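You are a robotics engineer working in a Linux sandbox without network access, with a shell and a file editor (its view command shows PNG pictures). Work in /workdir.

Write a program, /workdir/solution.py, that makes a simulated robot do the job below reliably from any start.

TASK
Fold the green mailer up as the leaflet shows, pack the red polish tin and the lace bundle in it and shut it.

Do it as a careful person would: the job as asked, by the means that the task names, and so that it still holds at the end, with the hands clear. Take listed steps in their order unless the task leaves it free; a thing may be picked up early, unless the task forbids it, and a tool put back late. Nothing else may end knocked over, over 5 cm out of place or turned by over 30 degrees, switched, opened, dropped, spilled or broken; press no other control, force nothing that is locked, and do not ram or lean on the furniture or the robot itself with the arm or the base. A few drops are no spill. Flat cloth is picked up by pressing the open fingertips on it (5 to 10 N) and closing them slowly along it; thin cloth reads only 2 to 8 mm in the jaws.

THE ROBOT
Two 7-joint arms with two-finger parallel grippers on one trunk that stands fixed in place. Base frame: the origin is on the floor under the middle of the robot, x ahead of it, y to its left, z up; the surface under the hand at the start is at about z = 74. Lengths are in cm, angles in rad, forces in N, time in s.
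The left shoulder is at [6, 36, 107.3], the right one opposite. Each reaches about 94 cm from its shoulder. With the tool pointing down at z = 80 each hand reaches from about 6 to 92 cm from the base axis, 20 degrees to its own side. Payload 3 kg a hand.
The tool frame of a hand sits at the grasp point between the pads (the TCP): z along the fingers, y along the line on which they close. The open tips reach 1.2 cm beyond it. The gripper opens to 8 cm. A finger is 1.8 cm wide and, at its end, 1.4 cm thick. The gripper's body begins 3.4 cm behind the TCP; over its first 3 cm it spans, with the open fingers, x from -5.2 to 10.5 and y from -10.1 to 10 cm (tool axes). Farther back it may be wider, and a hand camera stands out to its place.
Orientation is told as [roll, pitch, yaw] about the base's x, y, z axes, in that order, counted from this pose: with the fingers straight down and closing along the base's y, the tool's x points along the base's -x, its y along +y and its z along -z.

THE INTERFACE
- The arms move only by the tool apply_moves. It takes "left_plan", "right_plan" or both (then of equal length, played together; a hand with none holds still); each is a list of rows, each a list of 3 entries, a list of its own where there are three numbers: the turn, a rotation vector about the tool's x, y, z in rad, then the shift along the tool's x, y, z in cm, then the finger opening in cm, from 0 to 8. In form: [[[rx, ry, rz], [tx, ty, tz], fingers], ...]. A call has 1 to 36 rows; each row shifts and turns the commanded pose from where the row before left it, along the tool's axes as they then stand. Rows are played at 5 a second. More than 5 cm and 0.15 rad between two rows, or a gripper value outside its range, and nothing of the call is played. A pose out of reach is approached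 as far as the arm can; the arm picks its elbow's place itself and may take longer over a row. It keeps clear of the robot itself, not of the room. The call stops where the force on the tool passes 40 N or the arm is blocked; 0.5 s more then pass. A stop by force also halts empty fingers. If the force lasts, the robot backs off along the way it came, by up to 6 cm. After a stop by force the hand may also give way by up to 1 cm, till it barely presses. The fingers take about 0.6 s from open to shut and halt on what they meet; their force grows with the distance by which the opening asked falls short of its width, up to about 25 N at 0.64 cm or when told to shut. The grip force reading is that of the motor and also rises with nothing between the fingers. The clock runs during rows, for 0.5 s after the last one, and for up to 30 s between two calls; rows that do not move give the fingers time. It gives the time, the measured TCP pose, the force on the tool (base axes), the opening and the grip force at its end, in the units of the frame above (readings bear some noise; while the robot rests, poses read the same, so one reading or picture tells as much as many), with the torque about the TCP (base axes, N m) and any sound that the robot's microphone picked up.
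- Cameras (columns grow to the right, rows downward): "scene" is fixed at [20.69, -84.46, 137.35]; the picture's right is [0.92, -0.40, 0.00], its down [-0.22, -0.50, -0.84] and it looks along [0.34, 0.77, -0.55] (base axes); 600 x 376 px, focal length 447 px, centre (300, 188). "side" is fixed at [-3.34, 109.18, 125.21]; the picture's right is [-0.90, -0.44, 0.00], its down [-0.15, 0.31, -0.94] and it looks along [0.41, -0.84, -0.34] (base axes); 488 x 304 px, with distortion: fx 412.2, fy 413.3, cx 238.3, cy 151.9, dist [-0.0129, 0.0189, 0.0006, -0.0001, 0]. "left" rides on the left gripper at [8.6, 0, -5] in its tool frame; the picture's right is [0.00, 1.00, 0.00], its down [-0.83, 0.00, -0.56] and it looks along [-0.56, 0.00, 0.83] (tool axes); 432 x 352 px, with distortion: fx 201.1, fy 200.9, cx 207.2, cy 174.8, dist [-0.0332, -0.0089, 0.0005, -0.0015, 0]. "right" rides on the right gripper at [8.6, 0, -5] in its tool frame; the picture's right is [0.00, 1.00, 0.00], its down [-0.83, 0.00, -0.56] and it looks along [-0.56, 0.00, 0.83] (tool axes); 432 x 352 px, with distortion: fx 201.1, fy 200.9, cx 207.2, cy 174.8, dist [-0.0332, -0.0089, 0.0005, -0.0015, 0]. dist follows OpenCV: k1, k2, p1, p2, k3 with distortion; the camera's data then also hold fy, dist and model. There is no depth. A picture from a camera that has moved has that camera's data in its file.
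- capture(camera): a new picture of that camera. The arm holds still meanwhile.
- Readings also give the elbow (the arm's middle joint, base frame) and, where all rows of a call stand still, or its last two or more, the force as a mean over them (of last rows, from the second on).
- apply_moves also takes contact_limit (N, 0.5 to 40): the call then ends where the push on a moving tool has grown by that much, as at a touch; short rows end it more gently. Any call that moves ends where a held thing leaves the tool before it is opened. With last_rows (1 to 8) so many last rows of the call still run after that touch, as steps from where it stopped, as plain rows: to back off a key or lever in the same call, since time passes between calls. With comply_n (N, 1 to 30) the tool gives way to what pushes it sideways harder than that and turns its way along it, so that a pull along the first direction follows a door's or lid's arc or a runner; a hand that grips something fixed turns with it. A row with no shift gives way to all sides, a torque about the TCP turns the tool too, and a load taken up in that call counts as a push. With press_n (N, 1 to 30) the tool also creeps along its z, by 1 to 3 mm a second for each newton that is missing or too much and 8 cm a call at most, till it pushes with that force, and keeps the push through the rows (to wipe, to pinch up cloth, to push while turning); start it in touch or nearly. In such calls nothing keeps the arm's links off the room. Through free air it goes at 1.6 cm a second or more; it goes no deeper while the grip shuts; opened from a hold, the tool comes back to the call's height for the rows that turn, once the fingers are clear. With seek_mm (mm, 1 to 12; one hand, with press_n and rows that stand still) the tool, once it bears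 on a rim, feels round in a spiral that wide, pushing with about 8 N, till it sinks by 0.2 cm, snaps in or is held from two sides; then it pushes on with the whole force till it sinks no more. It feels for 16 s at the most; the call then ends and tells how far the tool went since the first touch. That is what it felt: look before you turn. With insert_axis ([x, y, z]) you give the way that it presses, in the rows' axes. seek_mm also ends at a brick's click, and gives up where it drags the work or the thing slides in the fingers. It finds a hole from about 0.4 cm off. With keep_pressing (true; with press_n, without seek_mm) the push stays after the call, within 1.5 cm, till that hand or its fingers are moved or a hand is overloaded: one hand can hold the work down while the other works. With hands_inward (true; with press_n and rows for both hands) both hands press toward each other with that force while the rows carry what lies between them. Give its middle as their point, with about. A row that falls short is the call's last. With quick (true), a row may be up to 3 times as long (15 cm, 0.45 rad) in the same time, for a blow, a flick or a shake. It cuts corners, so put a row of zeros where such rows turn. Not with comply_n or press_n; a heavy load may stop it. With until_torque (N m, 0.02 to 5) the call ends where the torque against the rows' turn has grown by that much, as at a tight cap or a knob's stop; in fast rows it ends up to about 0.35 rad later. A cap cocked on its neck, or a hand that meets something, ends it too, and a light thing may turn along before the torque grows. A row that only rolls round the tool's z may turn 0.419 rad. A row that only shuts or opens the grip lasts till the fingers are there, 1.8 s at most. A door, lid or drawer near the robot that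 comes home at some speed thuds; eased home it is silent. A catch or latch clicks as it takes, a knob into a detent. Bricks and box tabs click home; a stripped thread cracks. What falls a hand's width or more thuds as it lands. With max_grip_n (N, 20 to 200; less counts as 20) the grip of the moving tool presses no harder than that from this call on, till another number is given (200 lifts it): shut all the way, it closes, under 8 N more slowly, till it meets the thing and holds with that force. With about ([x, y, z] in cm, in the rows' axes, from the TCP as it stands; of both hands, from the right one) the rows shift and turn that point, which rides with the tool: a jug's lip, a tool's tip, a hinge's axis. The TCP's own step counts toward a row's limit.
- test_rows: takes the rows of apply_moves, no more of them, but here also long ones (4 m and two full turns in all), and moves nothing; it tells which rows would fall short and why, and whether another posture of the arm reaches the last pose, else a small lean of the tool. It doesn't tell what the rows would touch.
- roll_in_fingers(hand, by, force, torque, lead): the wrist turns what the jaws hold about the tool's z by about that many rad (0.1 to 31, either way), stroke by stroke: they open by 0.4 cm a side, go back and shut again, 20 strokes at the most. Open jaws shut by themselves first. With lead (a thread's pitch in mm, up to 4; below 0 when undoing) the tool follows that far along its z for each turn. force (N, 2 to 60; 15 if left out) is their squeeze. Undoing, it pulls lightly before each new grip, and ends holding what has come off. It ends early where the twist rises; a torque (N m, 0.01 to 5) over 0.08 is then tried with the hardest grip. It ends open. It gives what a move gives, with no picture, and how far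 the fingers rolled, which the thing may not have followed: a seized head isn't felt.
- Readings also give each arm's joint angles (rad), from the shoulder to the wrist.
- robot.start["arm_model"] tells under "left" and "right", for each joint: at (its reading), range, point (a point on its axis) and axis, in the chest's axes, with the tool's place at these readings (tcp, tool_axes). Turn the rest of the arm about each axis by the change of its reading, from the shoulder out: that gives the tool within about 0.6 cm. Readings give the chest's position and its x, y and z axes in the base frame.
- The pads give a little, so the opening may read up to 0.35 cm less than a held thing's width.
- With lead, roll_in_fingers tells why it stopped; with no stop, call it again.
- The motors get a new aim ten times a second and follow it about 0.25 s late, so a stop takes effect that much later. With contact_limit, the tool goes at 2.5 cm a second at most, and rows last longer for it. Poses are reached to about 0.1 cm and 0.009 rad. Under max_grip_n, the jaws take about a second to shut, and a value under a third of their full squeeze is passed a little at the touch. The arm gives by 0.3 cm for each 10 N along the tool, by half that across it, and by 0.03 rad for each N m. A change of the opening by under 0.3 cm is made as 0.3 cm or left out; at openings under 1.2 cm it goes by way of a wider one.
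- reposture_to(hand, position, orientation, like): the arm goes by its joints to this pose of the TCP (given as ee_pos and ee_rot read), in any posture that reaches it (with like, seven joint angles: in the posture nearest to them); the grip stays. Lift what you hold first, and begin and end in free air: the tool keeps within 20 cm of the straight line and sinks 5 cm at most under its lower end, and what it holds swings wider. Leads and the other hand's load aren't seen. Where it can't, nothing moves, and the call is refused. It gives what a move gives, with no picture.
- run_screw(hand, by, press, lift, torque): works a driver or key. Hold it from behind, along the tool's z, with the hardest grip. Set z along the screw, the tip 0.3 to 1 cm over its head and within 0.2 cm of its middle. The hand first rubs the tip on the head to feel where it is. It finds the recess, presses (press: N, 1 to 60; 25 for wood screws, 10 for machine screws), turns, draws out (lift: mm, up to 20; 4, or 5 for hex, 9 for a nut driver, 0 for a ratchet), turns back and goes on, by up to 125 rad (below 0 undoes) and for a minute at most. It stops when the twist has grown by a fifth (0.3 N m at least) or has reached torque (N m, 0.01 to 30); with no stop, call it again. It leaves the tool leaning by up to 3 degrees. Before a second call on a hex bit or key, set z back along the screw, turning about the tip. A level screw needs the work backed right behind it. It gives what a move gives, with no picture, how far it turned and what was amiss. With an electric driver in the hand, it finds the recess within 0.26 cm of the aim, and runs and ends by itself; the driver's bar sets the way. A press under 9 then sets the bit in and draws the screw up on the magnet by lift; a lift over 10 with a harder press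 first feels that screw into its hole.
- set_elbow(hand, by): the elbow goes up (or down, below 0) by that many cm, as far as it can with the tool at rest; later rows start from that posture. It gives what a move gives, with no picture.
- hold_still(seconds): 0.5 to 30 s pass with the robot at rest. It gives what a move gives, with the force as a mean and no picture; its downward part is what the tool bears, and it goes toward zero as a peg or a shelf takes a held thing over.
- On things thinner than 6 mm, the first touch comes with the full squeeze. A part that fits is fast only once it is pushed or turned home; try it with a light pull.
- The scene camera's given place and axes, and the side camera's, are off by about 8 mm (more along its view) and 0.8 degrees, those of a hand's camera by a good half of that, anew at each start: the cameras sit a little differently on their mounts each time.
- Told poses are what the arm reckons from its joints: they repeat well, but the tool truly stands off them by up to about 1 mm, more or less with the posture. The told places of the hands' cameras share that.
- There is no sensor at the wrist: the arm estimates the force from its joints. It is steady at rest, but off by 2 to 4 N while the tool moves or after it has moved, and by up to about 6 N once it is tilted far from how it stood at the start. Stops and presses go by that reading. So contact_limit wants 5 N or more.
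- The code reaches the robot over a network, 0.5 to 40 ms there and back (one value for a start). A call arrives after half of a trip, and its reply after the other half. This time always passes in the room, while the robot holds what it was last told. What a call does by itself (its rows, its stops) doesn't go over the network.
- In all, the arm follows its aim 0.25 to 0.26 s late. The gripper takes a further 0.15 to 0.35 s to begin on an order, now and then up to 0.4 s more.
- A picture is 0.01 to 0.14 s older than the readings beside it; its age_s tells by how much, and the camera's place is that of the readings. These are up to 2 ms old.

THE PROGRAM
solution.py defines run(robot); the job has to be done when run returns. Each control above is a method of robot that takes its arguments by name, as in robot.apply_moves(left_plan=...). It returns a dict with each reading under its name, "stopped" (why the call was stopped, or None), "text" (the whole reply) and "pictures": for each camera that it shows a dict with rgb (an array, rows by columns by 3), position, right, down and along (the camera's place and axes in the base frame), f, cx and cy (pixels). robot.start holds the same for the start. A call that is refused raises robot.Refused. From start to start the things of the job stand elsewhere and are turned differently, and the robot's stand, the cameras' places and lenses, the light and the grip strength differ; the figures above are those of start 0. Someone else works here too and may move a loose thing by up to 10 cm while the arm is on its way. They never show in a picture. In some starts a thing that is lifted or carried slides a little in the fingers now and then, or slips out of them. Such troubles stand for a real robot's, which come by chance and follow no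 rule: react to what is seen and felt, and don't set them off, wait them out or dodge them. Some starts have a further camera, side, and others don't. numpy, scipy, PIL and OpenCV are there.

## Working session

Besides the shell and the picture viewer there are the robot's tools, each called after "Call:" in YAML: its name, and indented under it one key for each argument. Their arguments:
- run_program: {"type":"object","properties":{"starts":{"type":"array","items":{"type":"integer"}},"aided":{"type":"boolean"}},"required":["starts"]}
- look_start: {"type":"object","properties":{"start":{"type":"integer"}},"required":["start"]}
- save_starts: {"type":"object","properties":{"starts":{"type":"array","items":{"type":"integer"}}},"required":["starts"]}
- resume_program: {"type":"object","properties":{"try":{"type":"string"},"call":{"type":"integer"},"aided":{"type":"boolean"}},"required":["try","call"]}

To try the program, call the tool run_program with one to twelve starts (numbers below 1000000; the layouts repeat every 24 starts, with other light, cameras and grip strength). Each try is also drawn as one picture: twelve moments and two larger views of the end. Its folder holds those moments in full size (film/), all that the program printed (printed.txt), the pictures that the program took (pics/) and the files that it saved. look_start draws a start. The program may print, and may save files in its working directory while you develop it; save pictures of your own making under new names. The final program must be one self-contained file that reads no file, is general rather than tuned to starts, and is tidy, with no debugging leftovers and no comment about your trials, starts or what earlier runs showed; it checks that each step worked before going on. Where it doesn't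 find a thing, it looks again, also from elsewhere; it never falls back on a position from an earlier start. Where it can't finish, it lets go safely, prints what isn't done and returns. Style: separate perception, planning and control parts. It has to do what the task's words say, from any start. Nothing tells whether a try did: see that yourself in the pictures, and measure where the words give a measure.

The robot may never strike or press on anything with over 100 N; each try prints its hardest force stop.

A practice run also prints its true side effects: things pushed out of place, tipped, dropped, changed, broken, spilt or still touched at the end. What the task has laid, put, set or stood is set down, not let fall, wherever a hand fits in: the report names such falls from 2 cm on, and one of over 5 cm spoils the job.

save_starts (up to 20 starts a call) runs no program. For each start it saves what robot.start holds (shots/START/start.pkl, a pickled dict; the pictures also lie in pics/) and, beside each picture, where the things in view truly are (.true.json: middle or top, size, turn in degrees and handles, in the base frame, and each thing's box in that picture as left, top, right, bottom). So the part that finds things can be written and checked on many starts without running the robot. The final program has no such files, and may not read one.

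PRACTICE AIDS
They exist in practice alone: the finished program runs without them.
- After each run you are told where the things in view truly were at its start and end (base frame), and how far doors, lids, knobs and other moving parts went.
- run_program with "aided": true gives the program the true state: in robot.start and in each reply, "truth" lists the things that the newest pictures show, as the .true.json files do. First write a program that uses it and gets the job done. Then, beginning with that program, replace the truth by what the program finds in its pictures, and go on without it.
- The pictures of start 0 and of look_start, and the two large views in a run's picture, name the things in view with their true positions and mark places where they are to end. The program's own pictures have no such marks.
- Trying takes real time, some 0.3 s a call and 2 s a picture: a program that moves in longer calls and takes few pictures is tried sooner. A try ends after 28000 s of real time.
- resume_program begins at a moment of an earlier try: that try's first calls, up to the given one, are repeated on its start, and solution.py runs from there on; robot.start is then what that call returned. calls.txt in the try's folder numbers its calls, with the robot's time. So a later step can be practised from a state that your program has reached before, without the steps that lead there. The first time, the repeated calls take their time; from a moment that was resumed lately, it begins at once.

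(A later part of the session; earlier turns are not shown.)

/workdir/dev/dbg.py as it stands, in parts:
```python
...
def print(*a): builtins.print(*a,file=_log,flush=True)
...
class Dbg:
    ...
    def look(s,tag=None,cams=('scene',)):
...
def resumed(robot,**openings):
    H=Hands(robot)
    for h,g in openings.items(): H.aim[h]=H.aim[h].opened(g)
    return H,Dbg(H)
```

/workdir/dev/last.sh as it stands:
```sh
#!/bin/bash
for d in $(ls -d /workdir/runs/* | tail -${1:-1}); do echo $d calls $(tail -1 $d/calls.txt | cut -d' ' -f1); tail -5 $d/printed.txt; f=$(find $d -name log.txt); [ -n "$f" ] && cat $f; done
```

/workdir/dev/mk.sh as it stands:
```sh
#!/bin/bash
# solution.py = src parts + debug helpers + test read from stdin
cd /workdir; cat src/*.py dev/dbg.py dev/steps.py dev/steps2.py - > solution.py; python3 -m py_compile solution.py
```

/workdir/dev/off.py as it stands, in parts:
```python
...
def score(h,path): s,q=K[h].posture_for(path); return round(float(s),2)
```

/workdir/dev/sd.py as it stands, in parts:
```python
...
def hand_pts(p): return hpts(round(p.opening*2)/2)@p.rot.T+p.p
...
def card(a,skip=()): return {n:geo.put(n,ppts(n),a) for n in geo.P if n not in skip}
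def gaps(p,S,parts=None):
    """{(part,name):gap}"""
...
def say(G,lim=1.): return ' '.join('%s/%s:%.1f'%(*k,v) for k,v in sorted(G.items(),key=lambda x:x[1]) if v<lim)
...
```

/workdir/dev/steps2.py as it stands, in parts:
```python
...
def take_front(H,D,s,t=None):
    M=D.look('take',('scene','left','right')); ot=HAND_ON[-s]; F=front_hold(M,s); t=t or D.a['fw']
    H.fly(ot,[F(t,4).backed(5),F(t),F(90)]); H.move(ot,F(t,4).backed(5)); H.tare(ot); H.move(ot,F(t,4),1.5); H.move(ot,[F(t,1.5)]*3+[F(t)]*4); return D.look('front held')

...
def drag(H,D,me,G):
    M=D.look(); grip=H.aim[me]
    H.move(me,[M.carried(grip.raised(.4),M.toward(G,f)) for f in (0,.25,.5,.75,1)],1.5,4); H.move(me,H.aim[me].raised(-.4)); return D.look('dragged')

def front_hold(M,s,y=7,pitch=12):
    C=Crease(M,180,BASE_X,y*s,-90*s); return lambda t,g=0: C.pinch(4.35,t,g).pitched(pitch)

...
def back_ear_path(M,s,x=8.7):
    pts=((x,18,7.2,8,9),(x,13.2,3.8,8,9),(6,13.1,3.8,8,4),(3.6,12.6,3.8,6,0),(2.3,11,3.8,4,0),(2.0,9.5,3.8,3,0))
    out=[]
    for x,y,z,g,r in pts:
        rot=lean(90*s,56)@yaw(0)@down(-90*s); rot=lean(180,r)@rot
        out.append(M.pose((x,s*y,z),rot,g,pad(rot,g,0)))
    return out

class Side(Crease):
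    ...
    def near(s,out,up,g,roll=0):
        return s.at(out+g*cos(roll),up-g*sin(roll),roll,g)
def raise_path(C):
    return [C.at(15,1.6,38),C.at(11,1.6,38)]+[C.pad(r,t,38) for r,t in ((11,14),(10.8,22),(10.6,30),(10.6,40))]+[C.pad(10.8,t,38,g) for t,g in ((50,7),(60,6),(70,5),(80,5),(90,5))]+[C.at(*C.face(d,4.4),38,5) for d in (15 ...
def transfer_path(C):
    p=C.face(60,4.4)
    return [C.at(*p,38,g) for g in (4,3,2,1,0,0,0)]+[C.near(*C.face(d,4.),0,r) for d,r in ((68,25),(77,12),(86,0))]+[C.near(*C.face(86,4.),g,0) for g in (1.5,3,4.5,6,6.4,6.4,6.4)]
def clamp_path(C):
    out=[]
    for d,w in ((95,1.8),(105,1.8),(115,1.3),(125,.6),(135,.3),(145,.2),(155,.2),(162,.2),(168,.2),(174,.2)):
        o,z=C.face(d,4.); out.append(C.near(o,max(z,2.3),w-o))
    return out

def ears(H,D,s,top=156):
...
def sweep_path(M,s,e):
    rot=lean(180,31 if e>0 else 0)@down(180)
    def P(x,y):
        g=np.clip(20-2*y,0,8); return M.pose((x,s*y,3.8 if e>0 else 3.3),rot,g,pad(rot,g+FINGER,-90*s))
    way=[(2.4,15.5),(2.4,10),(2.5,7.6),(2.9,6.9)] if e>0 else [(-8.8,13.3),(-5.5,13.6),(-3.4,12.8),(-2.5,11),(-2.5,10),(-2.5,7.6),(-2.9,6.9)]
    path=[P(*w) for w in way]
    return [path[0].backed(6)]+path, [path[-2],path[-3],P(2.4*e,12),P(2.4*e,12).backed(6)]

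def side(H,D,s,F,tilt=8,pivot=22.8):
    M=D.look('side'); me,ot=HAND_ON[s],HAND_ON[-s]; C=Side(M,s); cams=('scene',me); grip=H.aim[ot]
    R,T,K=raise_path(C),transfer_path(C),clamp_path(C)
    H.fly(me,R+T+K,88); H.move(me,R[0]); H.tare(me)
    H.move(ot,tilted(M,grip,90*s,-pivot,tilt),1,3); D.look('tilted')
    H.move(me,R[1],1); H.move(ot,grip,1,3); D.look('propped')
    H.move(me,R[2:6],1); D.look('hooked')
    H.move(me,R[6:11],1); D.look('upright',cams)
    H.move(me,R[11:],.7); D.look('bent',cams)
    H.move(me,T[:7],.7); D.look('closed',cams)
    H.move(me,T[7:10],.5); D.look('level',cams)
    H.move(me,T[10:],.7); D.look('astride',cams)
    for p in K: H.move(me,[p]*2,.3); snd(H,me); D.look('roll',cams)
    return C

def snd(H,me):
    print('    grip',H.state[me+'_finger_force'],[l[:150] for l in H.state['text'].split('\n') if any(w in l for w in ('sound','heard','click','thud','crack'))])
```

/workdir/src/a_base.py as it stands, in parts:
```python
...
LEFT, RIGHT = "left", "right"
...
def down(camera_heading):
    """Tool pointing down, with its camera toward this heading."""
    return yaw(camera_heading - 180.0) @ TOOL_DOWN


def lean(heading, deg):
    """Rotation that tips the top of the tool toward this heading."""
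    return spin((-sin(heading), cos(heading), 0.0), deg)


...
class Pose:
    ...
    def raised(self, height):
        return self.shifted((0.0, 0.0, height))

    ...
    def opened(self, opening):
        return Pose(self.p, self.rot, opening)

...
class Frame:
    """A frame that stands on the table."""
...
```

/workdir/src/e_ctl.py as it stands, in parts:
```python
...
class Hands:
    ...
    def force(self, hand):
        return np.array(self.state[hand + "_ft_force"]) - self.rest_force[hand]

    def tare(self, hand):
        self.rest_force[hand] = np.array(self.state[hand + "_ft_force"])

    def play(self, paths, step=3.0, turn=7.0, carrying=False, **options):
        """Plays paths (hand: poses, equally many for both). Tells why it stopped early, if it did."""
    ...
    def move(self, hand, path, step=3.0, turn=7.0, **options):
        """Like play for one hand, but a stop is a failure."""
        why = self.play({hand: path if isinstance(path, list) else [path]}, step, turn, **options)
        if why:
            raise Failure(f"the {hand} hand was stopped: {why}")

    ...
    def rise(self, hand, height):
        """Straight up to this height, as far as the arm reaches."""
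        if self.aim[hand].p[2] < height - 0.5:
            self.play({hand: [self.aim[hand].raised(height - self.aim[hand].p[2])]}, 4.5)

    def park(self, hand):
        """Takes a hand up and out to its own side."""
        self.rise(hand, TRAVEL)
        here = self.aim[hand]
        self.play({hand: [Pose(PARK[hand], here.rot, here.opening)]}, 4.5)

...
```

```bash
cd /workdir; sed -n 255,268p runs/055_start13/calls.txt | cut -c1-100
dev/mk.sh <<'E'
@guarded
def run(robot):
    H,D=resumed(robot,left=0,right=0); M=D.look('s',('scene','left')); me=LEFT; ot=RIGHT; cams=('scene',me,ot); H.tare(me)
    for z in range(14):
        why=H.play({me:[H.aim[me].raised(-.15)]},.1); snd(H,me); D.look(z,cams[:2])
        if why or H.force(me)[2]>33: print(why); break
    H.move(me,[H.aim[me].opened(3)]*5+[H.aim[me].raised(1.5).opened(3)]*5); snd(H,me); D.look('open',cams)
E
```

```text
255 270.1 s apply_moves
256 270.1 s capture
257 271.4 s apply_moves
258 271.4 s capture
259 271.4 s capture
260 271.4 s capture
261 272.5 s apply_moves
262 275.4 s apply_moves
263 278.6 s apply_moves
264 278.6 s capture
265 278.6 s capture
266 278.7 s capture
267 280.6 s apply_moves
268 281.9 s apply_moves
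```

Call:
resume_program:
  try: "052_start13"
  call: 232
  aided: true

```text
start 13: the program ran to its end; ended at 269 s after 36 calls; force stops 0; side effects: wm box front is still touched; wm box left inner is still touched; picture: runs/056_start13/film.png
truly, at the start (base frame, cm): green mailer middle [51.3, 9.3, 74.1], turned -83.0 degrees; red polish tin middle [58.0, 37.8, 75.0], turned -47.0 degrees; green mailer inside top [51.7, 9.4, 74.3], turned -83.0 degrees; lace bundle middle [46.5, -24.9, 74.8], turned -71.0 degrees; green mailer right back ear middle [61.3, -1.5, 74.1], turned to 0.0 degrees (shut 90.0, open 0.0); green mailer right inner wall middle [53.7, -10.4, 74.1], turned to 0.0 degrees (shut 90.0, open 0.0); green mailer right wall top middle [53.3, -7.0, 74.1], turned to 0.0 degrees (shut 90.0, open 0.0); green mailer right lid wing middle [70.0, 0.5, 74.1], turned to 0.0 degrees (shut 90.0, open 0.0); green mailer right outer wall middle [52.8, -3.6, 74.1], turned to -0.0 degrees (shut 90.0, open 0.0); green mailer left inner wall middle [48.8, 29.1, 74.1], turned to 0.0 degrees (shut 90.0, open 0.0); green mailer left wall top middle [49.2, 25.7, 74.1], turned to 0.0 degrees (shut 90.0, open 0.0); green mailer left back ear middle [58.4, 22.3, 74.1], turned to 0.0 degrees (shut 90.0, open 0.0); green mailer left outer wall middle [49.7, 22.2, 74.1], turned to -0.0 degrees (shut 90.0, open 0.0); leaflet middle [84.8, -32.5, 87.3], turned -77.0 degrees; green mailer left lid wing middle [67.3, 22.4, 74.1], turned to 0.0 degrees (shut 90.0, open 0.0); green mailer right front ear middle [44.1, -3.6, 74.1], turned to -0.0 degrees (shut 90.0, open 0.0)
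truly, at the end (base frame, cm): green mailer middle [46.8, 10.2, 74.2], turned -90.0 degrees; red polish tin middle [58.0, 37.8, 75.0], turned -47.0 degrees; green mailer inside top [47.2, 10.2, 74.3], turned -90.0 degrees; lace bundle middle [46.5, -24.9, 74.8], turned -71.0 degrees; green mailer left outer wall middle [46.7, 20.1, 77.3], turned to 89.1 degrees (shut 90.0, open 0.0); green mailer left inner wall middle [46.7, 18.6, 77.9], turned to 103.5 degrees (shut 90.0, open 0.0); green mailer left front ear middle [43.6, 19.7, 77.2], turned to 89.5 degrees (shut 90.0, open 0.0); green mailer left wall top middle [46.7, 19.8, 80.6], turned to 59.7 degrees (shut 90.0, open 0.0); green mailer left back ear middle [50.3, 19.7, 77.5], turned to 89.3 degrees (shut 90.0, open 0.0); green mailer right front ear middle [41.1, -1.8, 77.2], turned to -0.6 degrees (shut 90.0, open 0.0); green mailer front wall middle [41.1, 10.2, 77.3], turned to 89.5 degrees (shut 90.0, open 0.0); green mailer right outer wall middle [46.8, -2.8, 74.3], turned to 2.4 degrees (shut 90.0, open 0.0); green mailer right wall top middle [46.8, -6.3, 74.5], turned to 5.7 degrees (shut 90.0, open 0.0); green mailer back wall middle [52.9, 10.2, 77.3], turned to 82.0 degrees (shut 90.0, open 0.0); green mailer left lid wing middle [54.1, 21.3, 85.9], turned to 0.2 degrees (shut 90.0, open 0.0); green mailer right back ear middle [53.5, -1.7, 77.0], turned to -15.6 degrees (shut 90.0, open 0.0)
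truly, parts that move: green mailer right back ear turns from 90 (shut) to 0 (open) degrees: 0 at the start, -15.6 to 0 on the way, -15.6 at the end; green mailer right inner wall turns from 90 (shut) to 0 (open) degrees: 0 at the start, 0 to 0 on the way, 0 at the end; green mailer right wall top turns from 90 (shut) to 0 (open) degrees: 0 at the start, 0 to 5.7 on the way, 5.7 at the end; green mailer right lid wing turns from 90 (shut) to 0 (open) degrees: 0 at the start, 0 to 0 on the way, 0 at the end; green mailer right outer wall turns from 90 (shut) to 0 (open) degrees: -0 at the start, -0 to 2.4 on the way, 2.4 at the end; green mailer left inner wall turns from 90 (shut) to 0 (open) degrees: 0 at the start, 0 to 122.5 on the way, 103.5 at the end; green mailer left wall top turns from 90 (shut) to 0 (open) degrees: 0 at the start, 0 to 64.3 on the way, 59.7 at the end; green mailer left back ear turns from 90 (shut) to 0 (open) degrees: 0 at the start, 0 to 90.1 on the way, 89.3 at the end
```

```bash
cd /workdir; dev/last.sh | cut -c1-200
```

```text
/workdir/runs/056_start13 calls 268
s | bw=80 fw=90 lbe=90 lfe=90 liw=122 low=90 lwt=56 rbe=-16 row=2 rwt=6 | 46.7 10.2 z74.2 yaw0 tilt0 | L[0 5 1]/0.94 R[-1 -3  0]/0.29 t256
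    grip 17.7 []
0 | bw=80 fw=90 lbe=90 lfe=90 liw=122 low=90 lwt=57 rbe=-16 row=2 rwt=6 | 46.7 10.2 z74.2 yaw0 tilt0 | L[0 1 6]/0.94 R[-1 -3  0]/0.29 t256
    grip 18.2 []
1 | bw=81 fw=90 lbe=90 lfe=90 liw=121 low=90 lwt=58 rbe=-16 row=2 rwt=6 | 46.7 10.2 z74.2 yaw0 tilt0 | L[-1  1  8]/0.90 R[-1 -3  0]/0.29 t257
    grip 17.5 []
2 | bw=81 fw=90 lbe=90 lfe=90 liw=121 low=90 lwt=59 rbe=-16 row=2 rwt=6 | 46.7 10.2 z74.2 yaw0 tilt0 | L[-1  2 11]/0.90 R[-1 -3  0]/0.29 t258
    grip 17.9 []
3 | bw=81 fw=90 lbe=90 lfe=90 liw=120 low=90 lwt=60 rbe=-16 row=2 rwt=6 | 46.7 10.2 z74.2 yaw0 tilt0 | L[-2  3 17]/0.90 R[ 0 -3  0]/0.29 t259
    grip 17.1 []
4 | bw=81 fw=90 lbe=90 lfe=90 liw=119 low=90 lwt=60 rbe=-16 row=2 rwt=6 | 46.7 10.2 z74.2 yaw0 tilt0 | L[-3  5 19]/0.90 R[ 0 -3  0]/0.29 t260
    grip 17.6 []
5 | bw=81 fw=90 lbe=90 lfe=90 liw=119 low=90 lwt=61 rbe=-16 row=2 rwt=6 | 46.7 10.2 z74.2 yaw0 tilt0 | L[-2  5 19]/0.90 R[ 0 -3  0]/0.29 t261
    grip 17.6 []
6 | bw=81 fw=90 lbe=90 lfe=90 liw=119 low=90 lwt=61 rbe=-16 row=2 rwt=6 | 46.7 10.2 z74.2 yaw0 tilt0 | L[-3  6 21]/0.90 R[ 0 -3  0]/0.29 t262
    grip 17.7 []
7 | bw=82 fw=90 lbe=90 lfe=90 liw=118 low=90 lwt=62 rbe=-16 row=2 rwt=6 | 46.7 10.2 z74.2 yaw0 tilt0 | L[-4  7 25]/0.90 R[ 0 -3  0]/0.29 t263
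    grip 18.2 []
8 | bw=82 fw=90 lbe=90 lfe=90 liw=117 low=90 lwt=63 rbe=-16 row=2 rwt=6 | 46.7 10.2 z74.2 yaw0 tilt0 | L[-5  7 28]/0.90 R[ 0 -3  0]/0.29 t264
    grip 18.4 []
9 | bw=82 fw=90 lbe=90 lfe=90 liw=116 low=90 lwt=64 rbe=-16 row=2 rwt=6 | 46.7 10.1 z74.2 yaw0 tilt0 | L[-6  8 34]/0.90 R[ 0 -3  0]/0.29 t265
None
    grip 0.2 []
open | bw=82 fw=90 lbe=89 lfe=90 liw=104 low=89 lwt=60 rbe=-16 row=2 rwt=6 | 46.8 10.2 z74.2 yaw0 tilt0 | L[ 0 -5 -2]/3.02 R[1 1 1]/0.29 t269
```

```bash
cd /workdir
dev/mk.sh <<'E'
@guarded
def run(robot):
    H,D=resumed(robot,left=0,right=0); M=D.look('s',('scene','left')); me=LEFT; ot=RIGHT; cams=('scene',me,ot); H.tare(me)
    H.move(me,[H.aim[me]]*6); snd(H,me); D.look('shut',cams[:2])
    for z in range(18):
        why=H.play({me:[H.aim[me].raised(-.15)]},.1); snd(H,me); D.look(z,cams[:2])
        if why or H.force(me)[2]>33: print(why); break
    H.move(me,[H.aim[me].opened(3)]*5+[H.aim[me].raised(1.5).opened(3)]*5); snd(H,me); D.look('open',cams)
E
```

```text
(no output)
```

Call:
resume_program:
  try: "055_start13"
  call: 266
  aided: true

```text
start 13: the program ran to its end; ended at 292 s after 39 calls; force stops 1, the hardest at 53 N; side effects: wm box front is still touched; wm box left roll is still touched; picture: runs/057_start13/film.png
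truly, at the start (base frame, cm): green mailer middle [51.3, 9.3, 74.1], turned -83.0 degrees; red polish tin middle [58.0, 37.8, 75.0], turned -47.0 degrees; green mailer inside top [51.7, 9.4, 74.3], turned -83.0 degrees; lace bundle middle [46.5, -24.9, 74.8], turned -71.0 degrees; green mailer right back ear middle [61.3, -1.5, 74.1], turned to 0.0 degrees (shut 90.0, open 0.0); green mailer right inner wall middle [53.7, -10.4, 74.1], turned to 0.0 degrees (shut 90.0, open 0.0); green mailer right wall top middle [53.3, -7.0, 74.1], turned to 0.0 degrees (shut 90.0, open 0.0); green mailer right lid wing middle [70.0, 0.5, 74.1], turned to 0.0 degrees (shut 90.0, open 0.0); green mailer right outer wall middle [52.8, -3.6, 74.1], turned to -0.0 degrees (shut 90.0, open 0.0); green mailer left inner wall middle [48.8, 29.1, 74.1], turned to 0.0 degrees (shut 90.0, open 0.0); green mailer left wall top middle [49.2, 25.7, 74.1], turned to 0.0 degrees (shut 90.0, open 0.0); green mailer left back ear middle [58.4, 22.3, 74.1], turned to 0.0 degrees (shut 90.0, open 0.0); green mailer left outer wall middle [49.7, 22.2, 74.1], turned to -0.0 degrees (shut 90.0, open 0.0); leaflet middle [84.8, -32.5, 87.3], turned -77.0 degrees; green mailer left lid wing middle [67.3, 22.4, 74.1], turned to 0.0 degrees (shut 90.0, open 0.0); green mailer right front ear middle [44.1, -3.6, 74.1], turned to -0.0 degrees (shut 90.0, open 0.0)
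truly, at the end (base frame, cm): green mailer middle [46.7, 10.2, 74.2], turned -90.0 degrees; red polish tin middle [58.0, 37.8, 75.0], turned -47.0 degrees; green mailer inside top [47.1, 10.2, 74.3], turned -90.0 degrees; lace bundle middle [46.5, -24.9, 74.8], turned -71.0 degrees; green mailer left front ear middle [43.6, 19.7, 77.1], turned to 89.5 degrees (shut 90.0, open 0.0); green mailer left inner wall middle [46.7, 19.3, 77.3], turned to 88.8 degrees (shut 90.0, open 0.0); green mailer left outer wall middle [46.7, 20.0, 77.3], turned to 89.6 degrees (shut 90.0, open 0.0); green mailer left wall top middle [46.7, 19.7, 80.4], turned to 90.6 degrees (shut 90.0, open 0.0); green mailer right front ear middle [41.2, -1.8, 77.2], turned to -0.6 degrees (shut 90.0, open 0.0); green mailer left back ear middle [49.9, 19.7, 77.2], turned to 89.5 degrees (shut 90.0, open 0.0); green mailer front wall middle [41.1, 10.2, 77.3], turned to 90.6 degrees (shut 90.0, open 0.0); green mailer right outer wall middle [46.8, -2.8, 74.3], turned to 2.1 degrees (shut 90.0, open 0.0); green mailer right wall top middle [46.8, -6.3, 74.4], turned to 5.7 degrees (shut 90.0, open 0.0); green mailer left lid wing middle [52.4, 21.2, 86.0], turned to -1.0 degrees (shut 90.0, open 0.0); green mailer back wall middle [52.4, 10.2, 77.3], turned to 89.3 degrees (shut 90.0, open 0.0); green mailer right back ear middle [53.2, -1.7, 77.2], turned to -15.6 degrees (shut 90.0, open 0.0)
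truly, parts that move: green mailer right back ear turns from 90 (shut) to 0 (open) degrees: 0 at the start, -15.6 to 0 on the way, -15.6 at the end; green mailer right inner wall turns from 90 (shut) to 0 (open) degrees: 0 at the start, 0 to 0 on the way, 0 at the end; green mailer right wall top turns from 90 (shut) to 0 (open) degrees: 0 at the start, 0 to 5.7 on the way, 5.7 at the end; green mailer right lid wing turns from 90 (shut) to 0 (open) degrees: 0 at the start, 0 to 0.5 on the way, 0.5 at the end; green mailer right outer wall turns from 90 (shut) to 0 (open) degrees: -0 at the start, -0 to 2.4 on the way, 2.1 at the end; green mailer left inner wall turns from 90 (shut) to 0 (open) degrees: 0 at the start, 0 to 122.5 on the way, 88.8 at the end; green mailer left wall top turns from 90 (shut) to 0 (open) degrees: 0 at the start, 0 to 90.6 on the way, 90.6 at the end; green mailer left back ear turns from 90 (shut) to 0 (open) degrees: 0 at the start, 0 to 90.1 on the way, 89.5 at the end
```

```bash
cd /workdir; dev/last.sh | cut -c1-200
```

```text
/workdir/runs/057_start13 calls 305
s | bw=89 fw=90 lfe=90 liw=113 low=90 lwt=56 rbe=-16 row=2 rwt=6 | 46.7 10.4 z74.2 yaw0 tilt0 | L[ 1  1 -1]/1.66 R[ 0  1 -1]/0.29 t279
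    grip 20.9 []
shut | bw=89 fw=90 lfe=90 liw=118 low=90 lwt=61 rbe=-16 row=2 rwt=6 | 46.7 10.2 z74.2 yaw0 tilt0 | L[0 4 0]/0.90 R[-1 -4  0]/0.29 t281
    grip 21.0 []
0 | bw=89 fw=91 lfe=90 liw=118 low=90 lwt=61 rbe=-16 row=2 rwt=6 | 46.7 10.2 z74.2 yaw0 tilt0 | L[1 5 3]/0.90 R[-1 -4 -1]/0.29 t282
    grip 21.3 []
1 | bw=89 fw=91 lfe=90 liw=118 low=90 lwt=61 rbe=-16 row=2 rwt=6 | 46.7 10.2 z74.1 yaw0 tilt0 | L[0 5 5]/0.90 R[-1 -3  0]/0.29 t283
    grip 20.7 []
2 | bw=89 fw=91 lfe=90 liw=118 low=90 lwt=61 rbe=-16 row=2 rwt=6 | 46.7 10.2 z74.2 yaw0 tilt0 | L[ 0  7 11]/0.90 R[ 0 -3 -1]/0.29 t284
    grip 20.9 []
3 | bw=89 fw=91 lfe=90 liw=118 low=90 lwt=61 rbe=-16 row=2 rwt=6 | 46.7 10.2 z74.1 yaw0 tilt0 | L[-1  8 15]/0.90 R[ 0 -4 -1]/0.29 t285
    grip 21.7 []
4 | bw=89 fw=91 lfe=90 liw=118 low=90 lwt=61 rbe=-16 row=2 rwt=6 | 46.7 10.2 z74.1 yaw0 tilt0 | L[-1  9 19]/0.90 R[ 0 -4 -1]/0.29 t286
    grip 20.7 []
5 | bw=89 fw=91 lfe=90 liw=118 low=90 lwt=62 rbe=-16 row=2 rwt=6 | 46.7 10.2 z74.1 yaw0 tilt0 | L[-2 10 24]/0.90 R[ 0 -4 -1]/0.29 t287
    grip 20.8 []
6 | bw=89 fw=91 lfe=90 liw=118 low=90 lwt=62 rbe=-16 row=2 rwt=6 | 46.7 10.2 z74.2 yaw0 tilt0 | L[-2 10 24]/0.90 R[-1 -4 -1]/0.29 t288
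    grip 21.0 []
7 | bw=89 fw=91 lfe=90 liw=118 low=90 lwt=62 rbe=-16 row=2 rwt=6 | 46.7 10.2 z74.1 yaw0 tilt0 | L[-2 10 24]/0.90 R[ 0 -3 -1]/0.29 t288
    grip 20.5 []
8 | bw=89 fw=91 lfe=90 liw=116 low=90 lwt=64 rbe=-16 row=2 rwt=6 | 46.7 10.2 z74.2 yaw0 tilt0 | L[-2 11 27]/0.90 R[ 0 -4 -1]/0.29 t289
    grip 21.7 []
9 | bw=89 fw=91 lfe=90 liw=115 low=90 lwt=65 rbe=-16 row=2 rwt=6 | 46.7 10.2 z74.2 yaw0 tilt0 | L[-2 11 30]/0.94 R[ 0 -4 -1]/0.29 t290
    grip 20.9 []
10 | bw=89 fw=91 lfe=90 liw=111 low=90 lwt=69 rbe=-16 row=2 rwt=6 | 46.7 10.2 z74.2 yaw0 tilt0 | L[-2 12 34]/0.94 R[ 0 -4 -1]/0.29 t291
None
Traceback (most recent call last):
  File "solution.py", line 426, in run
    try: f(robot)
         ~^^^^^^^
  File "solution.py", line 706, in run
    H.move(me,[H.aim[me].opened(3)]*5+[H.aim[me].raised(1.5).opened(3)]*5); snd(H,me); D.look('open',cams)
    ~~~~~~^^^^^^^^^^^^^^^^^^^^^^^^^^^^^^^^^^^^^^^^^^^^^^^^^^^^^^^^^^^^^^^^
  File "solution.py", line 285, in move
    raise Failure(f"the {hand} hand was stopped: {why}")
<run_path>.Failure: the left hand was stopped: stopped in row 1 (left hand): the force on the tool passed its limit at 53 N (the readings are from after the stop); the commanded pose is now the measur
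```

```bash
cd /workdir
dev/mk.sh <<'E'
@guarded
def run(robot):
    H,D=resumed(robot,left=0.92,right=0); M=D.look('s',('scene','left')); me=LEFT; ot=RIGHT; cams=('scene',me,ot); H.tare(me)
    H.move(me,[H.aim[me]]*6); snd(H,me); D.look('shut',cams[:2])
    for z in range(18):
        why=H.play({me:[H.aim[me].raised(-.2)]},.1); snd(H,me); D.look(z,cams[:2])
        if why or H.force(me)[2]>30 or D.a['lwt']>86: print(why); break
    H.move(me,[H.aim[me].raised(.8)],.2); D.look('eased',cams[:2])
    H.move(me,[H.aim[me].opened(3)]*5+[H.aim[me].raised(6).opened(3)]); snd(H,me); D.look('open',cams)
    H.move(ot,[H.aim[ot].opened(3)]*5+[H.aim[ot].raised(6).opened(3)]); D.look('free',cams)
    H.rise(me,100); H.rise(ot,100); D.look('up',cams)
E
```

```text
(no output)
```

Call:
resume_program:
  try: "055_start13"
  call: 266
  aided: true

```text
start 13: the program ran to its end; ended at 301 s after 47 calls; force stops 0; side effects: none; picture: runs/058_start13/film.png
truly, at the start (base frame, cm): green mailer middle [51.3, 9.3, 74.1], turned -83.0 degrees; red polish tin middle [58.0, 37.8, 75.0], turned -47.0 degrees; green mailer inside top [51.7, 9.4, 74.3], turned -83.0 degrees; lace bundle middle [46.5, -24.9, 74.8], turned -71.0 degrees; green mailer right back ear middle [61.3, -1.5, 74.1], turned to 0.0 degrees (shut 90.0, open 0.0); green mailer right inner wall middle [53.7, -10.4, 74.1], turned to 0.0 degrees (shut 90.0, open 0.0); green mailer right wall top middle [53.3, -7.0, 74.1], turned to 0.0 degrees (shut 90.0, open 0.0); green mailer right lid wing middle [70.0, 0.5, 74.1], turned to 0.0 degrees (shut 90.0, open 0.0); green mailer right outer wall middle [52.8, -3.6, 74.1], turned to -0.0 degrees (shut 90.0, open 0.0); green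 mailer left inner wall middle [48.8, 29.1, 74.1], turned to 0.0 degrees (shut 90.0, open 0.0); green mailer left wall top middle [49.2, 25.7, 74.1], turned to 0.0 degrees (shut 90.0, open 0.0); green mailer left back ear middle [58.4, 22.3, 74.1], turned to 0.0 degrees (shut 90.0, open 0.0); green mailer left outer wall middle [49.7, 22.2, 74.1], turned to -0.0 degrees (shut 90.0, open 0.0); leaflet middle [84.8, -32.5, 87.3], turned -77.0 degrees; green mailer left lid wing middle [67.3, 22.4, 74.1], turned to 0.0 degrees (shut 90.0, open 0.0); green mailer right front ear middle [44.1, -3.6, 74.1], turned to -0.0 degrees (shut 90.0, open 0.0)
truly, at the end (base frame, cm): green mailer middle [46.8, 10.2, 74.1], turned -90.0 degrees; red polish tin middle [58.0, 37.8, 75.0], turned -47.0 degrees; green mailer inside top [47.2, 10.2, 74.3], turned -90.0 degrees; lace bundle middle [46.5, -24.9, 74.8], turned -71.0 degrees; green mailer tuck flap middle [52.4, 10.2, 94.2], turned to 1.0 degrees (shut 90.0, open 0.0); green mailer left lid wing middle [52.5, 21.2, 86.0], turned to -1.0 degrees (shut 90.0, open 0.0); green mailer right lid wing middle [52.5, -0.8, 86.0], turned to 0.5 degrees (shut 90.0, open 0.0); green mailer lid middle [52.5, 10.2, 85.9], turned to 1.0 degrees (shut 90.0, open 0.0); green mailer left wall top middle [46.7, 19.7, 80.5], turned to 79.0 degrees (shut 90.0, open 0.0); green mailer left inner wall middle [46.7, 19.3, 77.5], turned to 100.2 degrees (shut 90.0, open 0.0); green mailer left outer wall middle [46.7, 20.0, 77.3], turned to 89.7 degrees (shut 90.0, open 0.0); green mailer right front ear middle [41.2, -1.9, 77.2], turned to -0.6 degrees (shut 90.0, open 0.0); green mailer front wall middle [41.1, 10.1, 77.3], turned to 90.4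 degrees (shut 90.0, open 0.0); green mailer back wall middle [52.5, 10.2, 77.3], turned to 89.2 degrees (shut 90.0, open 0.0); green mailer right back ear middle [53.2, -1.7, 77.2], turned to -15.6 degrees (shut 90.0, open 0.0); green mailer right outer wall middle [46.8, -2.8, 74.3], turned to 2.1 degrees (shut 90.0, open 0.0)
truly, parts that move: green mailer right back ear turns from 90 (shut) to 0 (open) degrees: 0 at the start, -15.6 to 0 on the way, -15.6 at the end; green mailer right inner wall turns from 90 (shut) to 0 (open) degrees: 0 at the start, 0 to 7.8 on the way, 7.8 at the end; green mailer right wall top turns from 90 (shut) to 0 (open) degrees: 0 at the start, 0 to 5.7 on the way, 5.7 at the end; green mailer right lid wing turns from 90 (shut) to 0 (open) degrees: 0 at the start, 0 to 0.5 on the way, 0.5 at the end; green mailer right outer wall turns from 90 (shut) to 0 (open) degrees: -0 at the start, -0 to 2.1 on the way, 2.1 at the end; green mailer left inner wall turns from 90 (shut) to 0 (open) degrees: 0 at the start, 0 to 117.3 on the way, 100.2 at the end; green mailer left wall top turns from 90 (shut) to 0 (open) degrees: 0 at the start, 0 to 80.2 on the way, 79 at the end; green mailer left back ear turns from 90 (shut) to 0 (open) degrees: 0 at the start, 0 to 89.5 on the way, 89.5 at the end
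```

```bash
cd /workdir; dev/last.sh | cut -c1-200
```

```text
/workdir/runs/058_start13 calls 313
s | bw=89 fw=90 lfe=90 liw=113 low=90 lwt=56 rbe=-16 row=2 rwt=6 | 46.7 10.4 z74.2 yaw0 tilt0 | L[ 1  1 -1]/1.66 R[ 0  1 -1]/0.29 t279
    grip 3.3 []
shut | bw=89 fw=90 lfe=90 liw=117 low=90 lwt=62 rbe=-16 row=2 rwt=6 | 46.8 10.2 z74.2 yaw0 tilt0 | L[-1  3  0]/0.97 R[ 0 -4  1]/0.29 t283
    grip 15.4 []
0 | bw=89 fw=90 lfe=90 liw=117 low=90 lwt=62 rbe=-16 row=2 rwt=6 | 46.8 10.2 z74.2 yaw0 tilt0 | L[-2  3  4]/0.90 R[ 1 -1  0]/0.29 t285
    grip 14.9 []
1 | bw=89 fw=90 lfe=90 liw=117 low=90 lwt=62 rbe=-16 row=2 rwt=6 | 46.8 10.1 z74.2 yaw0 tilt0 | L[-2  4 10]/0.90 R[ 0 -2  0]/0.29 t286
    grip 14.9 []
2 | bw=89 fw=90 lfe=90 liw=117 low=90 lwt=62 rbe=-16 row=2 rwt=6 | 46.8 10.1 z74.2 yaw0 tilt0 | L[-3  5 15]/0.90 R[ 0 -2  0]/0.29 t287
    grip 15.4 []
3 | bw=89 fw=90 lfe=90 liw=117 low=90 lwt=63 rbe=-16 row=2 rwt=6 | 46.8 10.1 z74.2 yaw0 tilt0 | L[-4  4 18]/0.90 R[ 1 -1  0]/0.29 t288
    grip 15.1 []
4 | bw=89 fw=90 lfe=90 liw=116 low=90 lwt=64 rbe=-16 row=2 rwt=6 | 46.8 10.1 z74.2 yaw0 tilt0 | L[-2  6 19]/0.90 R[ 0 -2  0]/0.29 t289
    grip 15.1 []
5 | bw=89 fw=90 lfe=90 liw=113 low=90 lwt=66 rbe=-16 row=2 rwt=6 | 46.8 10.1 z74.2 yaw0 tilt0 | L[-2  5 24]/0.94 R[ 0 -2  0]/0.29 t290
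    grip 15.8 []
6 | bw=89 fw=90 lfe=90 liw=104 low=90 lwt=76 rbe=-16 row=2 rwt=6 | 46.8 10.1 z74.2 yaw0 tilt0 | L[-2  6 28]/0.94 R[ 0 -2  0]/0.29 t291
    grip 16.2 ['heard: click, click']
7 | bw=89 fw=90 lfe=90 liw=100 low=90 lwt=80 rbe=-16 row=2 rwt=6 | 46.8 10.1 z74.2 yaw0 tilt0 | L[-4  7 35]/0.94 R[ 0 -2  0]/0.29 t292
None
eased | bw=89 fw=90 lfe=90 liw=100 low=90 lwt=80 rbe=-16 row=2 rwt=6 | 46.8 10.1 z74.2 yaw0 tilt0 | L[-3  4 13]/0.94 R[ 0 -3  0]/0.29 t293
    grip 0.1 []
open | bw=89 fw=90 lbe=90 lfe=90 liw=100 low=90 lwt=79 rbe=-16 row=2 rwt=6 | 46.8 10.2 z74.2 yaw0 tilt0 | L[-2  1  0]/3.06 R[1 0 1]/0.29 t296
free | bw=89 fw=90 lbe=90 lfe=90 liw=100 low=90 lwt=79 row=2 | 46.8 10.2 z74.1 yaw0 tilt0 | L[-2  0 -1]/3.06 R[ 1 -1 -1]/2.99 t298
up | bw=89 fw=90 lbe=90 lfe=90 liw=100 low=90 lwt=79 rbe=-16 row=2 | 46.8 10.2 z74.1 yaw0 tilt0 | L[-1  0  1]/3.06 R[ 2 -1 -1]/2.99 t301
```

```bash
cd /workdir
cat dev/off.py; python3 - <<'E'
import re
s=open('dev/steps2.py').read()
s=s.replace("rot=lean(180,31 if e>0 else 0)@down(180)","rot=lean(180,35 if e>0 else 0)@down(180)")
s=s.replace("(2.5,7.6),(2.9,6.9)] if","(2.5,7.6),(3.5,6.3)] if").replace("(-2.5,7.6),(-2.9,6.9)]","(-2.5,7.6),(-3.5,6.3)]")
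open('dev/steps2.py','w').write(s)
E
cat > tmp/t.py <<'E'
exec(open('/workdir/dev/sd.py').read()); exec(open('/workdir/dev/steps.py').read()); exec(open('/workdir/dev/steps2.py').read())
s=-1
for x in (44,47,52,56):
  for y in (10,0,-10):
    M=Frame((x,y,74),0); C=Side(M,s,-2.5)
    print(x,y,['%.2f'%v for v in (score(LEFT,[front_hold(M,s)(90)])[0],score(RIGHT,back_ear_path(M,s))[0],score(RIGHT,sweep_path(M,s,-1)[0])[0],score(RIGHT,sweep_path(M,s,1)[0])[0],score(RIGHT,raise_path(C)+transfer_path(C)+clamp_path(C))[0])])
s=1; A=front_hold(O,s)(90); a=dict(fw=90,bw=90,lid=2,lbe=53,rbe=-15,liw=8,lwt=6)
def chk(p,a,skip=()): return say(gaps(p,dict(card(a,skip),H=hand_pts(A))),.8)
for e,k,an in ((-1,'lfe',(0,0,20,50,85,100,138,160)),(1,'lbe',(53,53,100,138,160))):
  P,Q=sweep_path(O,s,e)
  for p,t in zip(P+Q,an+(138,100,87,87)): print(e,round(t),chk(p,dict(a,**{k:t})))
  a['lfe']=87
E
python3 tmp/t.py
```

```text
import pickle,sys,glob
for _f in sorted(glob.glob('/workdir/src/*.py')): exec(open(_f).read())
np.set_printoptions(precision=2,suppress=True,linewidth=160)
st=pickle.load(open('/workdir/shots/13/start.pkl','rb'))
K={h:Kinematics(st,h) for h in OTHER}
def score(h,path): s,q=K[h].posture_for(path); return round(float(s),2)Traceback (most recent call last):
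  File "/workdir/tmp/t.py", line 6, in <module>
    print(x,y,['%.2f'%v for v in (score(LEFT,[front_hold(M,s)(90)])[0],score(RIGHT,back_ear_path(M,s))[0],score(RIGHT,sweep_path(M,s,-1)[0])[0],score(RIGHT,sweep_path(M,s,1)[0])[0],score(RIGHT,raise_path(C)+transfer_path(C)+clamp_path(C))[0])])
                                  ~~~~~~~~~~~~~~~~~~~~~~~~~~~~~~~~~^^^
TypeError: 'float' object is not subscriptable
```

```bash
cd /workdir; sed -i 's/\])\[0\],score/]),score/; s/(M,s))\[0\],score/(M,s)),score/; s/\[0\])\[0\],score/[0]),score/g; s/clamp_path(C))\[0\]/clamp_path(C))/' tmp/t.py; python3 tmp/t.py; cat src/c_arm.py
```

```text
44 10 ['0.43', '0.57', '0.36', '-0.02', '0.30']
44 0 ['0.48', '0.63', '0.39', '-0.03', '0.23']
44 -10 ['0.55', '0.69', '0.43', '-0.01', '0.21']
47 10 ['0.46', '0.56', '0.41', '-0.01', '0.29']
47 0 ['0.50', '0.63', '0.29', '-0.02', '0.23']
47 -10 ['0.57', '0.69', '0.50', '0.25', '0.25']
52 10 ['0.50', '0.56', '0.50', '0.27', '0.29']
52 0 ['0.54', '0.63', '0.35', '0.25', '0.27']
52 -10 ['0.60', '0.69', '0.29', '0.25', '0.31']
56 10 ['0.54', '0.57', '0.57', '0.38', '0.32']
56 0 ['0.58', '0.64', '0.44', '0.38', '0.31']
56 -10 ['0.63', '0.70', '0.34', '0.42', '0.35']
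-1 0 
-1 0 
-1 20 f-/lfe:-0.2 f+/lfe:0.4
-1 50 f-/lfe:-0.6 f+/lfe:0.6
-1 85 f-/lfe:-0.5
-1 100 f-/lfe:-0.7
-1 138 f-/lfe:-0.5
-1 160 f-/lfe:-0.4
-1 138 f-/lfe:-0.5
-1 100 f-/lfe:-0.7
-1 87 f-/lfe:0.5
-1 87 
1 53 
1 53 body/lfe:0.4
1 100 f-/lbe:-0.3 body/lfe:0.4
1 138 f-/lbe:0.0 body/lfe:0.5 brk/fw:0.7
1 160 f-/lbe:-0.0 brk/fw:0.2 cam/lfe:0.2 cam/fw:0.2 brk/lfe:0.3 blk/llw:0.5 blk/lid:0.6
1 138 f-/lbe:0.0 body/lfe:0.5 brk/fw:0.7
1 100 f-/lbe:-0.3 body/lfe:0.4
1 87 body/lfe:0.4 f-/lbe:0.7
1 87 

# ============================================================================ planning: arms

class Kinematics:
    """One arm, from the model that the robot tells at the start."""

    def __init__(self, start, hand):
        model = start["arm_model"][hand]
        axes, chest = np.array(start["chest axes"]).T, np.array(start["chest position"])
        self.zero, self.limits = np.array(model["at"]), np.array(model["range"])
        self.points = np.array(model["point"]) @ axes.T + chest
        self.axes = np.array(model["axis"]) @ axes.T
        self.axes /= np.linalg.norm(self.axes, axis=1)[:, None]
        self.tcp, self.tool = axes @ model["tcp"] + chest, axes @ np.array(model["tool_axes"]).T
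        self.side = 1.0 if hand == LEFT else -1.0

    def forward(self, q):
        rot, shift, points, axes = np.eye(3), np.zeros(3), [], []
        turns = Rotation.from_rotvec(self.axes * (q - self.zero)[:, None]).as_matrix()
        for turn, point, axis in zip(turns, self.points, self.axes):
            points.append(rot @ point + shift)
            axes.append(rot @ axis)
            shift, rot = shift + rot @ (point - turn @ point), rot @ turn
        return rot @ self.tcp + shift, rot @ self.tool, np.array(points), np.array(axes)

    def solve(self, pose, q, rounds=8, swivel=None):
        """Least joint motion from q to the pose; with swivel, the elbow is drawn that far out."""
        for i in range(rounds):
            p, rot, points, axes = self.forward(q)
            error = np.r_[(pose.p - p) / 30.0, rotvec(pose.rot @ rot.T)]
            steering = swivel is not None and i < rounds - 6
            if np.linalg.norm(error) < 1e-3 and not steering:
                break
            jac = np.vstack([np.cross(axes, p - points).T / 30.0, axes.T])
            inverse = jac.T @ np.linalg.inv(jac @ jac.T + 1e-3 * np.eye(6))
            step = inverse @ error
            if steering:
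                step += (np.eye(7) - inverse @ jac)[:, 2] * (swivel - q[2])
            q = np.clip(q + step * min(1.0, 0.5 / (np.abs(step).max() + 1e-9)), *self.limits.T)
        return q, np.linalg.norm(error), points

    def ease(self, q, points):
        """How far a posture is from joint limits, singular wrists and a low or inward elbow."""
        limit = np.minimum(q - self.limits[:, 0], self.limits[:, 1] - q).min()
        elbow = points[3] - points[0]
        return min(limit + 0.25, 0.8 * q[5], (elbow[2] + 10.0) / 25.0, (self.side * elbow[1] + 25.0) / 25.0)

    def follow(self, q, poses):
        """The worst ease along a path that is tracked from q, and the last posture."""
        worst = 9.0
        for pose in poses:
            q, error, points = self.solve(pose, q)
            worst = min(worst, self.ease(q, points) if error < 4e-3 else -error)
            if worst < 0.0:
                break
        return worst, q

    def posture_for(self, path):
        """The best posture in which to begin a path, with its score (below 0: out of reach)."""
        poses = dense(path[0], path, 8.0, 20.0)
        best = (-9.0, None)
        for swivel in (1.1, 0.7, 0.2):
            for roll, twist in ((-1.0, -2.4), (-1.0, 0.6), (1.0, -0.8)):
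                seed = np.array([0.2 - 0.5 * swivel, 0.4 + 0.6 * swivel, swivel, 2.0, roll * swivel, 1.1, twist])
                q, _, _ = self.solve(path[0], seed, 24, swivel)
                score = self.follow(q, poses)[0]
                if score > best[0] + 0.02:
                    best = (score, q)
            if best[0] > 0.6:
                break
        return best
```

```bash
cd /workdir; sed -i 's/rot=lean(180,35 if e>0/rot=lean(180,33 if e>0/; s/C=Side(M,s); cams/C=Side(M,s,-2); cams/' dev/steps2.py
dev/mk.sh <<'E'
@guarded
def run(robot):
    H,D=resumed(robot); M=D.look('s',('scene','left')); me=LEFT; cams=('scene',me); C=Side(M,1,-2)
    N=lambda z,g=3: C.near(-.35-g/2,z,g)
    H.move(me,N(2.6),2); H.tare(me)
    for z in range(10):
        why=H.play({me:[H.aim[me].raised(-.25)]},.1); snd(H,me); D.look(z,cams)
        if why or H.force(me)[2]>30: print(why); break
    H.move(me,[H.aim[me].raised(6)],1); D.look('eased',cams); H.park(RIGHT)
    take_front(H,D,-1,90); drag(H,D,LEFT,Frame((52,10,74),0))
    ears(H,D,-1)
E
```

```text
(no output)
```

Call:
resume_program:
  try: "058_start13"
  call: 313
  aided: true

```text
start 13: the program ran to its end; ended at 379 s after 84 calls; force stops 0; side effects: wm box front is still touched; picture: runs/059_start13/film.png
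truly, at the start (base frame, cm): green mailer middle [51.3, 9.3, 74.1], turned -83.0 degrees; red polish tin middle [58.0, 37.8, 75.0], turned -47.0 degrees; green mailer inside top [51.7, 9.4, 74.3], turned -83.0 degrees; lace bundle middle [46.5, -24.9, 74.8], turned -71.0 degrees; green mailer right back ear middle [61.3, -1.5, 74.1], turned to 0.0 degrees (shut 90.0, open 0.0); green mailer right inner wall middle [53.7, -10.4, 74.1], turned to 0.0 degrees (shut 90.0, open 0.0); green mailer right wall top middle [53.3, -7.0, 74.1], turned to 0.0 degrees (shut 90.0, open 0.0); green mailer right lid wing middle [70.0, 0.5, 74.1], turned to 0.0 degrees (shut 90.0, open 0.0); green mailer right outer wall middle [52.8, -3.6, 74.1], turned to -0.0 degrees (shut 90.0, open 0.0); green mailer left inner wall middle [48.8, 29.1, 74.1], turned to 0.0 degrees (shut 90.0, open 0.0); green mailer left wall top middle [49.2, 25.7, 74.1], turned to 0.0 degrees (shut 90.0, open 0.0); green mailer left back ear middle [58.4, 22.3, 74.1], turned to 0.0 degrees (shut 90.0, open 0.0); green mailer left outer wall middle [49.7, 22.2, 74.1], turned to -0.0 degrees (shut 90.0, open 0.0); leaflet middle [84.8, -32.5, 87.3], turned -77.0 degrees; green mailer left lid wing middle [67.3, 22.4, 74.1], turned to 0.0 degrees (shut 90.0, open 0.0); green mailer right front ear middle [44.1, -3.6, 74.1], turned to -0.0 degrees (shut 90.0, open 0.0)
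truly, at the end (base frame, cm): green mailer middle [52.0, 10.0, 74.2], turned -90.0 degrees; red polish tin middle [58.0, 37.8, 75.0], turned -47.0 degrees; green mailer inside top [52.4, 10.0, 74.3], turned -90.0 degrees; lace bundle middle [46.5, -24.9, 74.8], turned -71.0 degrees; green mailer left inner wall middle [52.0, 19.2, 77.4], turned to 91.0 degrees (shut 90.0, open 0.0); green mailer left outer wall middle [52.0, 19.9, 77.3], turned to 89.6 degrees (shut 90.0, open 0.0); green mailer left wall top middle [52.1, 19.5, 80.5], turned to 88.3 degrees (shut 90.0, open 0.0); green mailer front wall middle [46.4, 10.0, 77.3], turned to 89.6 degrees (shut 90.0, open 0.0); green mailer right front ear middle [48.8, 0.2, 77.2], turned to 82.9 degrees (shut 90.0, open 0.0); green mailer right lid wing middle [57.6, -1.0, 86.0], turned to 0.5 degrees (shut 90.0, open 0.0); green mailer right back ear middle [55.2, 0.1, 77.2], turned to 80.7 degrees (shut 90.0, open 0.0); green mailer right outer wall middle [52.0, -3.0, 74.3], turned to 2.0 degrees (shut 90.0, open 0.0); green mailer right wall top middle [52.0, -6.5, 74.4], turned to 5.7 degrees (shut 90.0, open 0.0); green mailer right inner wall middle [52.0, -9.8, 75.3], turned to 7.8 degrees (shut 90.0, open 0.0); green mailer back wall middle [57.7, 10.0, 77.3], turned to 89.7 degrees (shut 90.0, open 0.0); green mailer left lid wing middle [57.7, 21.0, 86.0], turned to -1.0 degrees (shut 90.0, open 0.0)
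truly, parts that move: green mailer right back ear turns from 90 (shut) to 0 (open) degrees: 0 at the start, -15.6 to 159.4 on the way, 80.7 at the end; green mailer right inner wall turns from 90 (shut) to 0 (open) degrees: 0 at the start, 0 to 7.8 on the way, 7.8 at the end; green mailer right wall top turns from 90 (shut) to 0 (open) degrees: 0 at the start, 0 to 5.7 on the way, 5.7 at the end; green mailer right lid wing turns from 90 (shut) to 0 (open) degrees: 0 at the start, 0 to 0.5 on the way, 0.5 at the end; green mailer right outer wall turns from 90 (shut) to 0 (open) degrees: -0 at the start, -0 to 2.1 on the way, 2 at the end; green mailer left inner wall turns from 90 (shut) to 0 (open) degrees: 0 at the start, 0 to 117.3 on the way, 91 at the end; green mailer left wall top turns from 90 (shut) to 0 (open) degrees: 0 at the start, 0 to 89.4 on the way, 88.3 at the end; green mailer left back ear turns from 90 (shut) to 0 (open) degrees: 0 at the start, 0 to 89.5 on the way, 89.5 at the end
```

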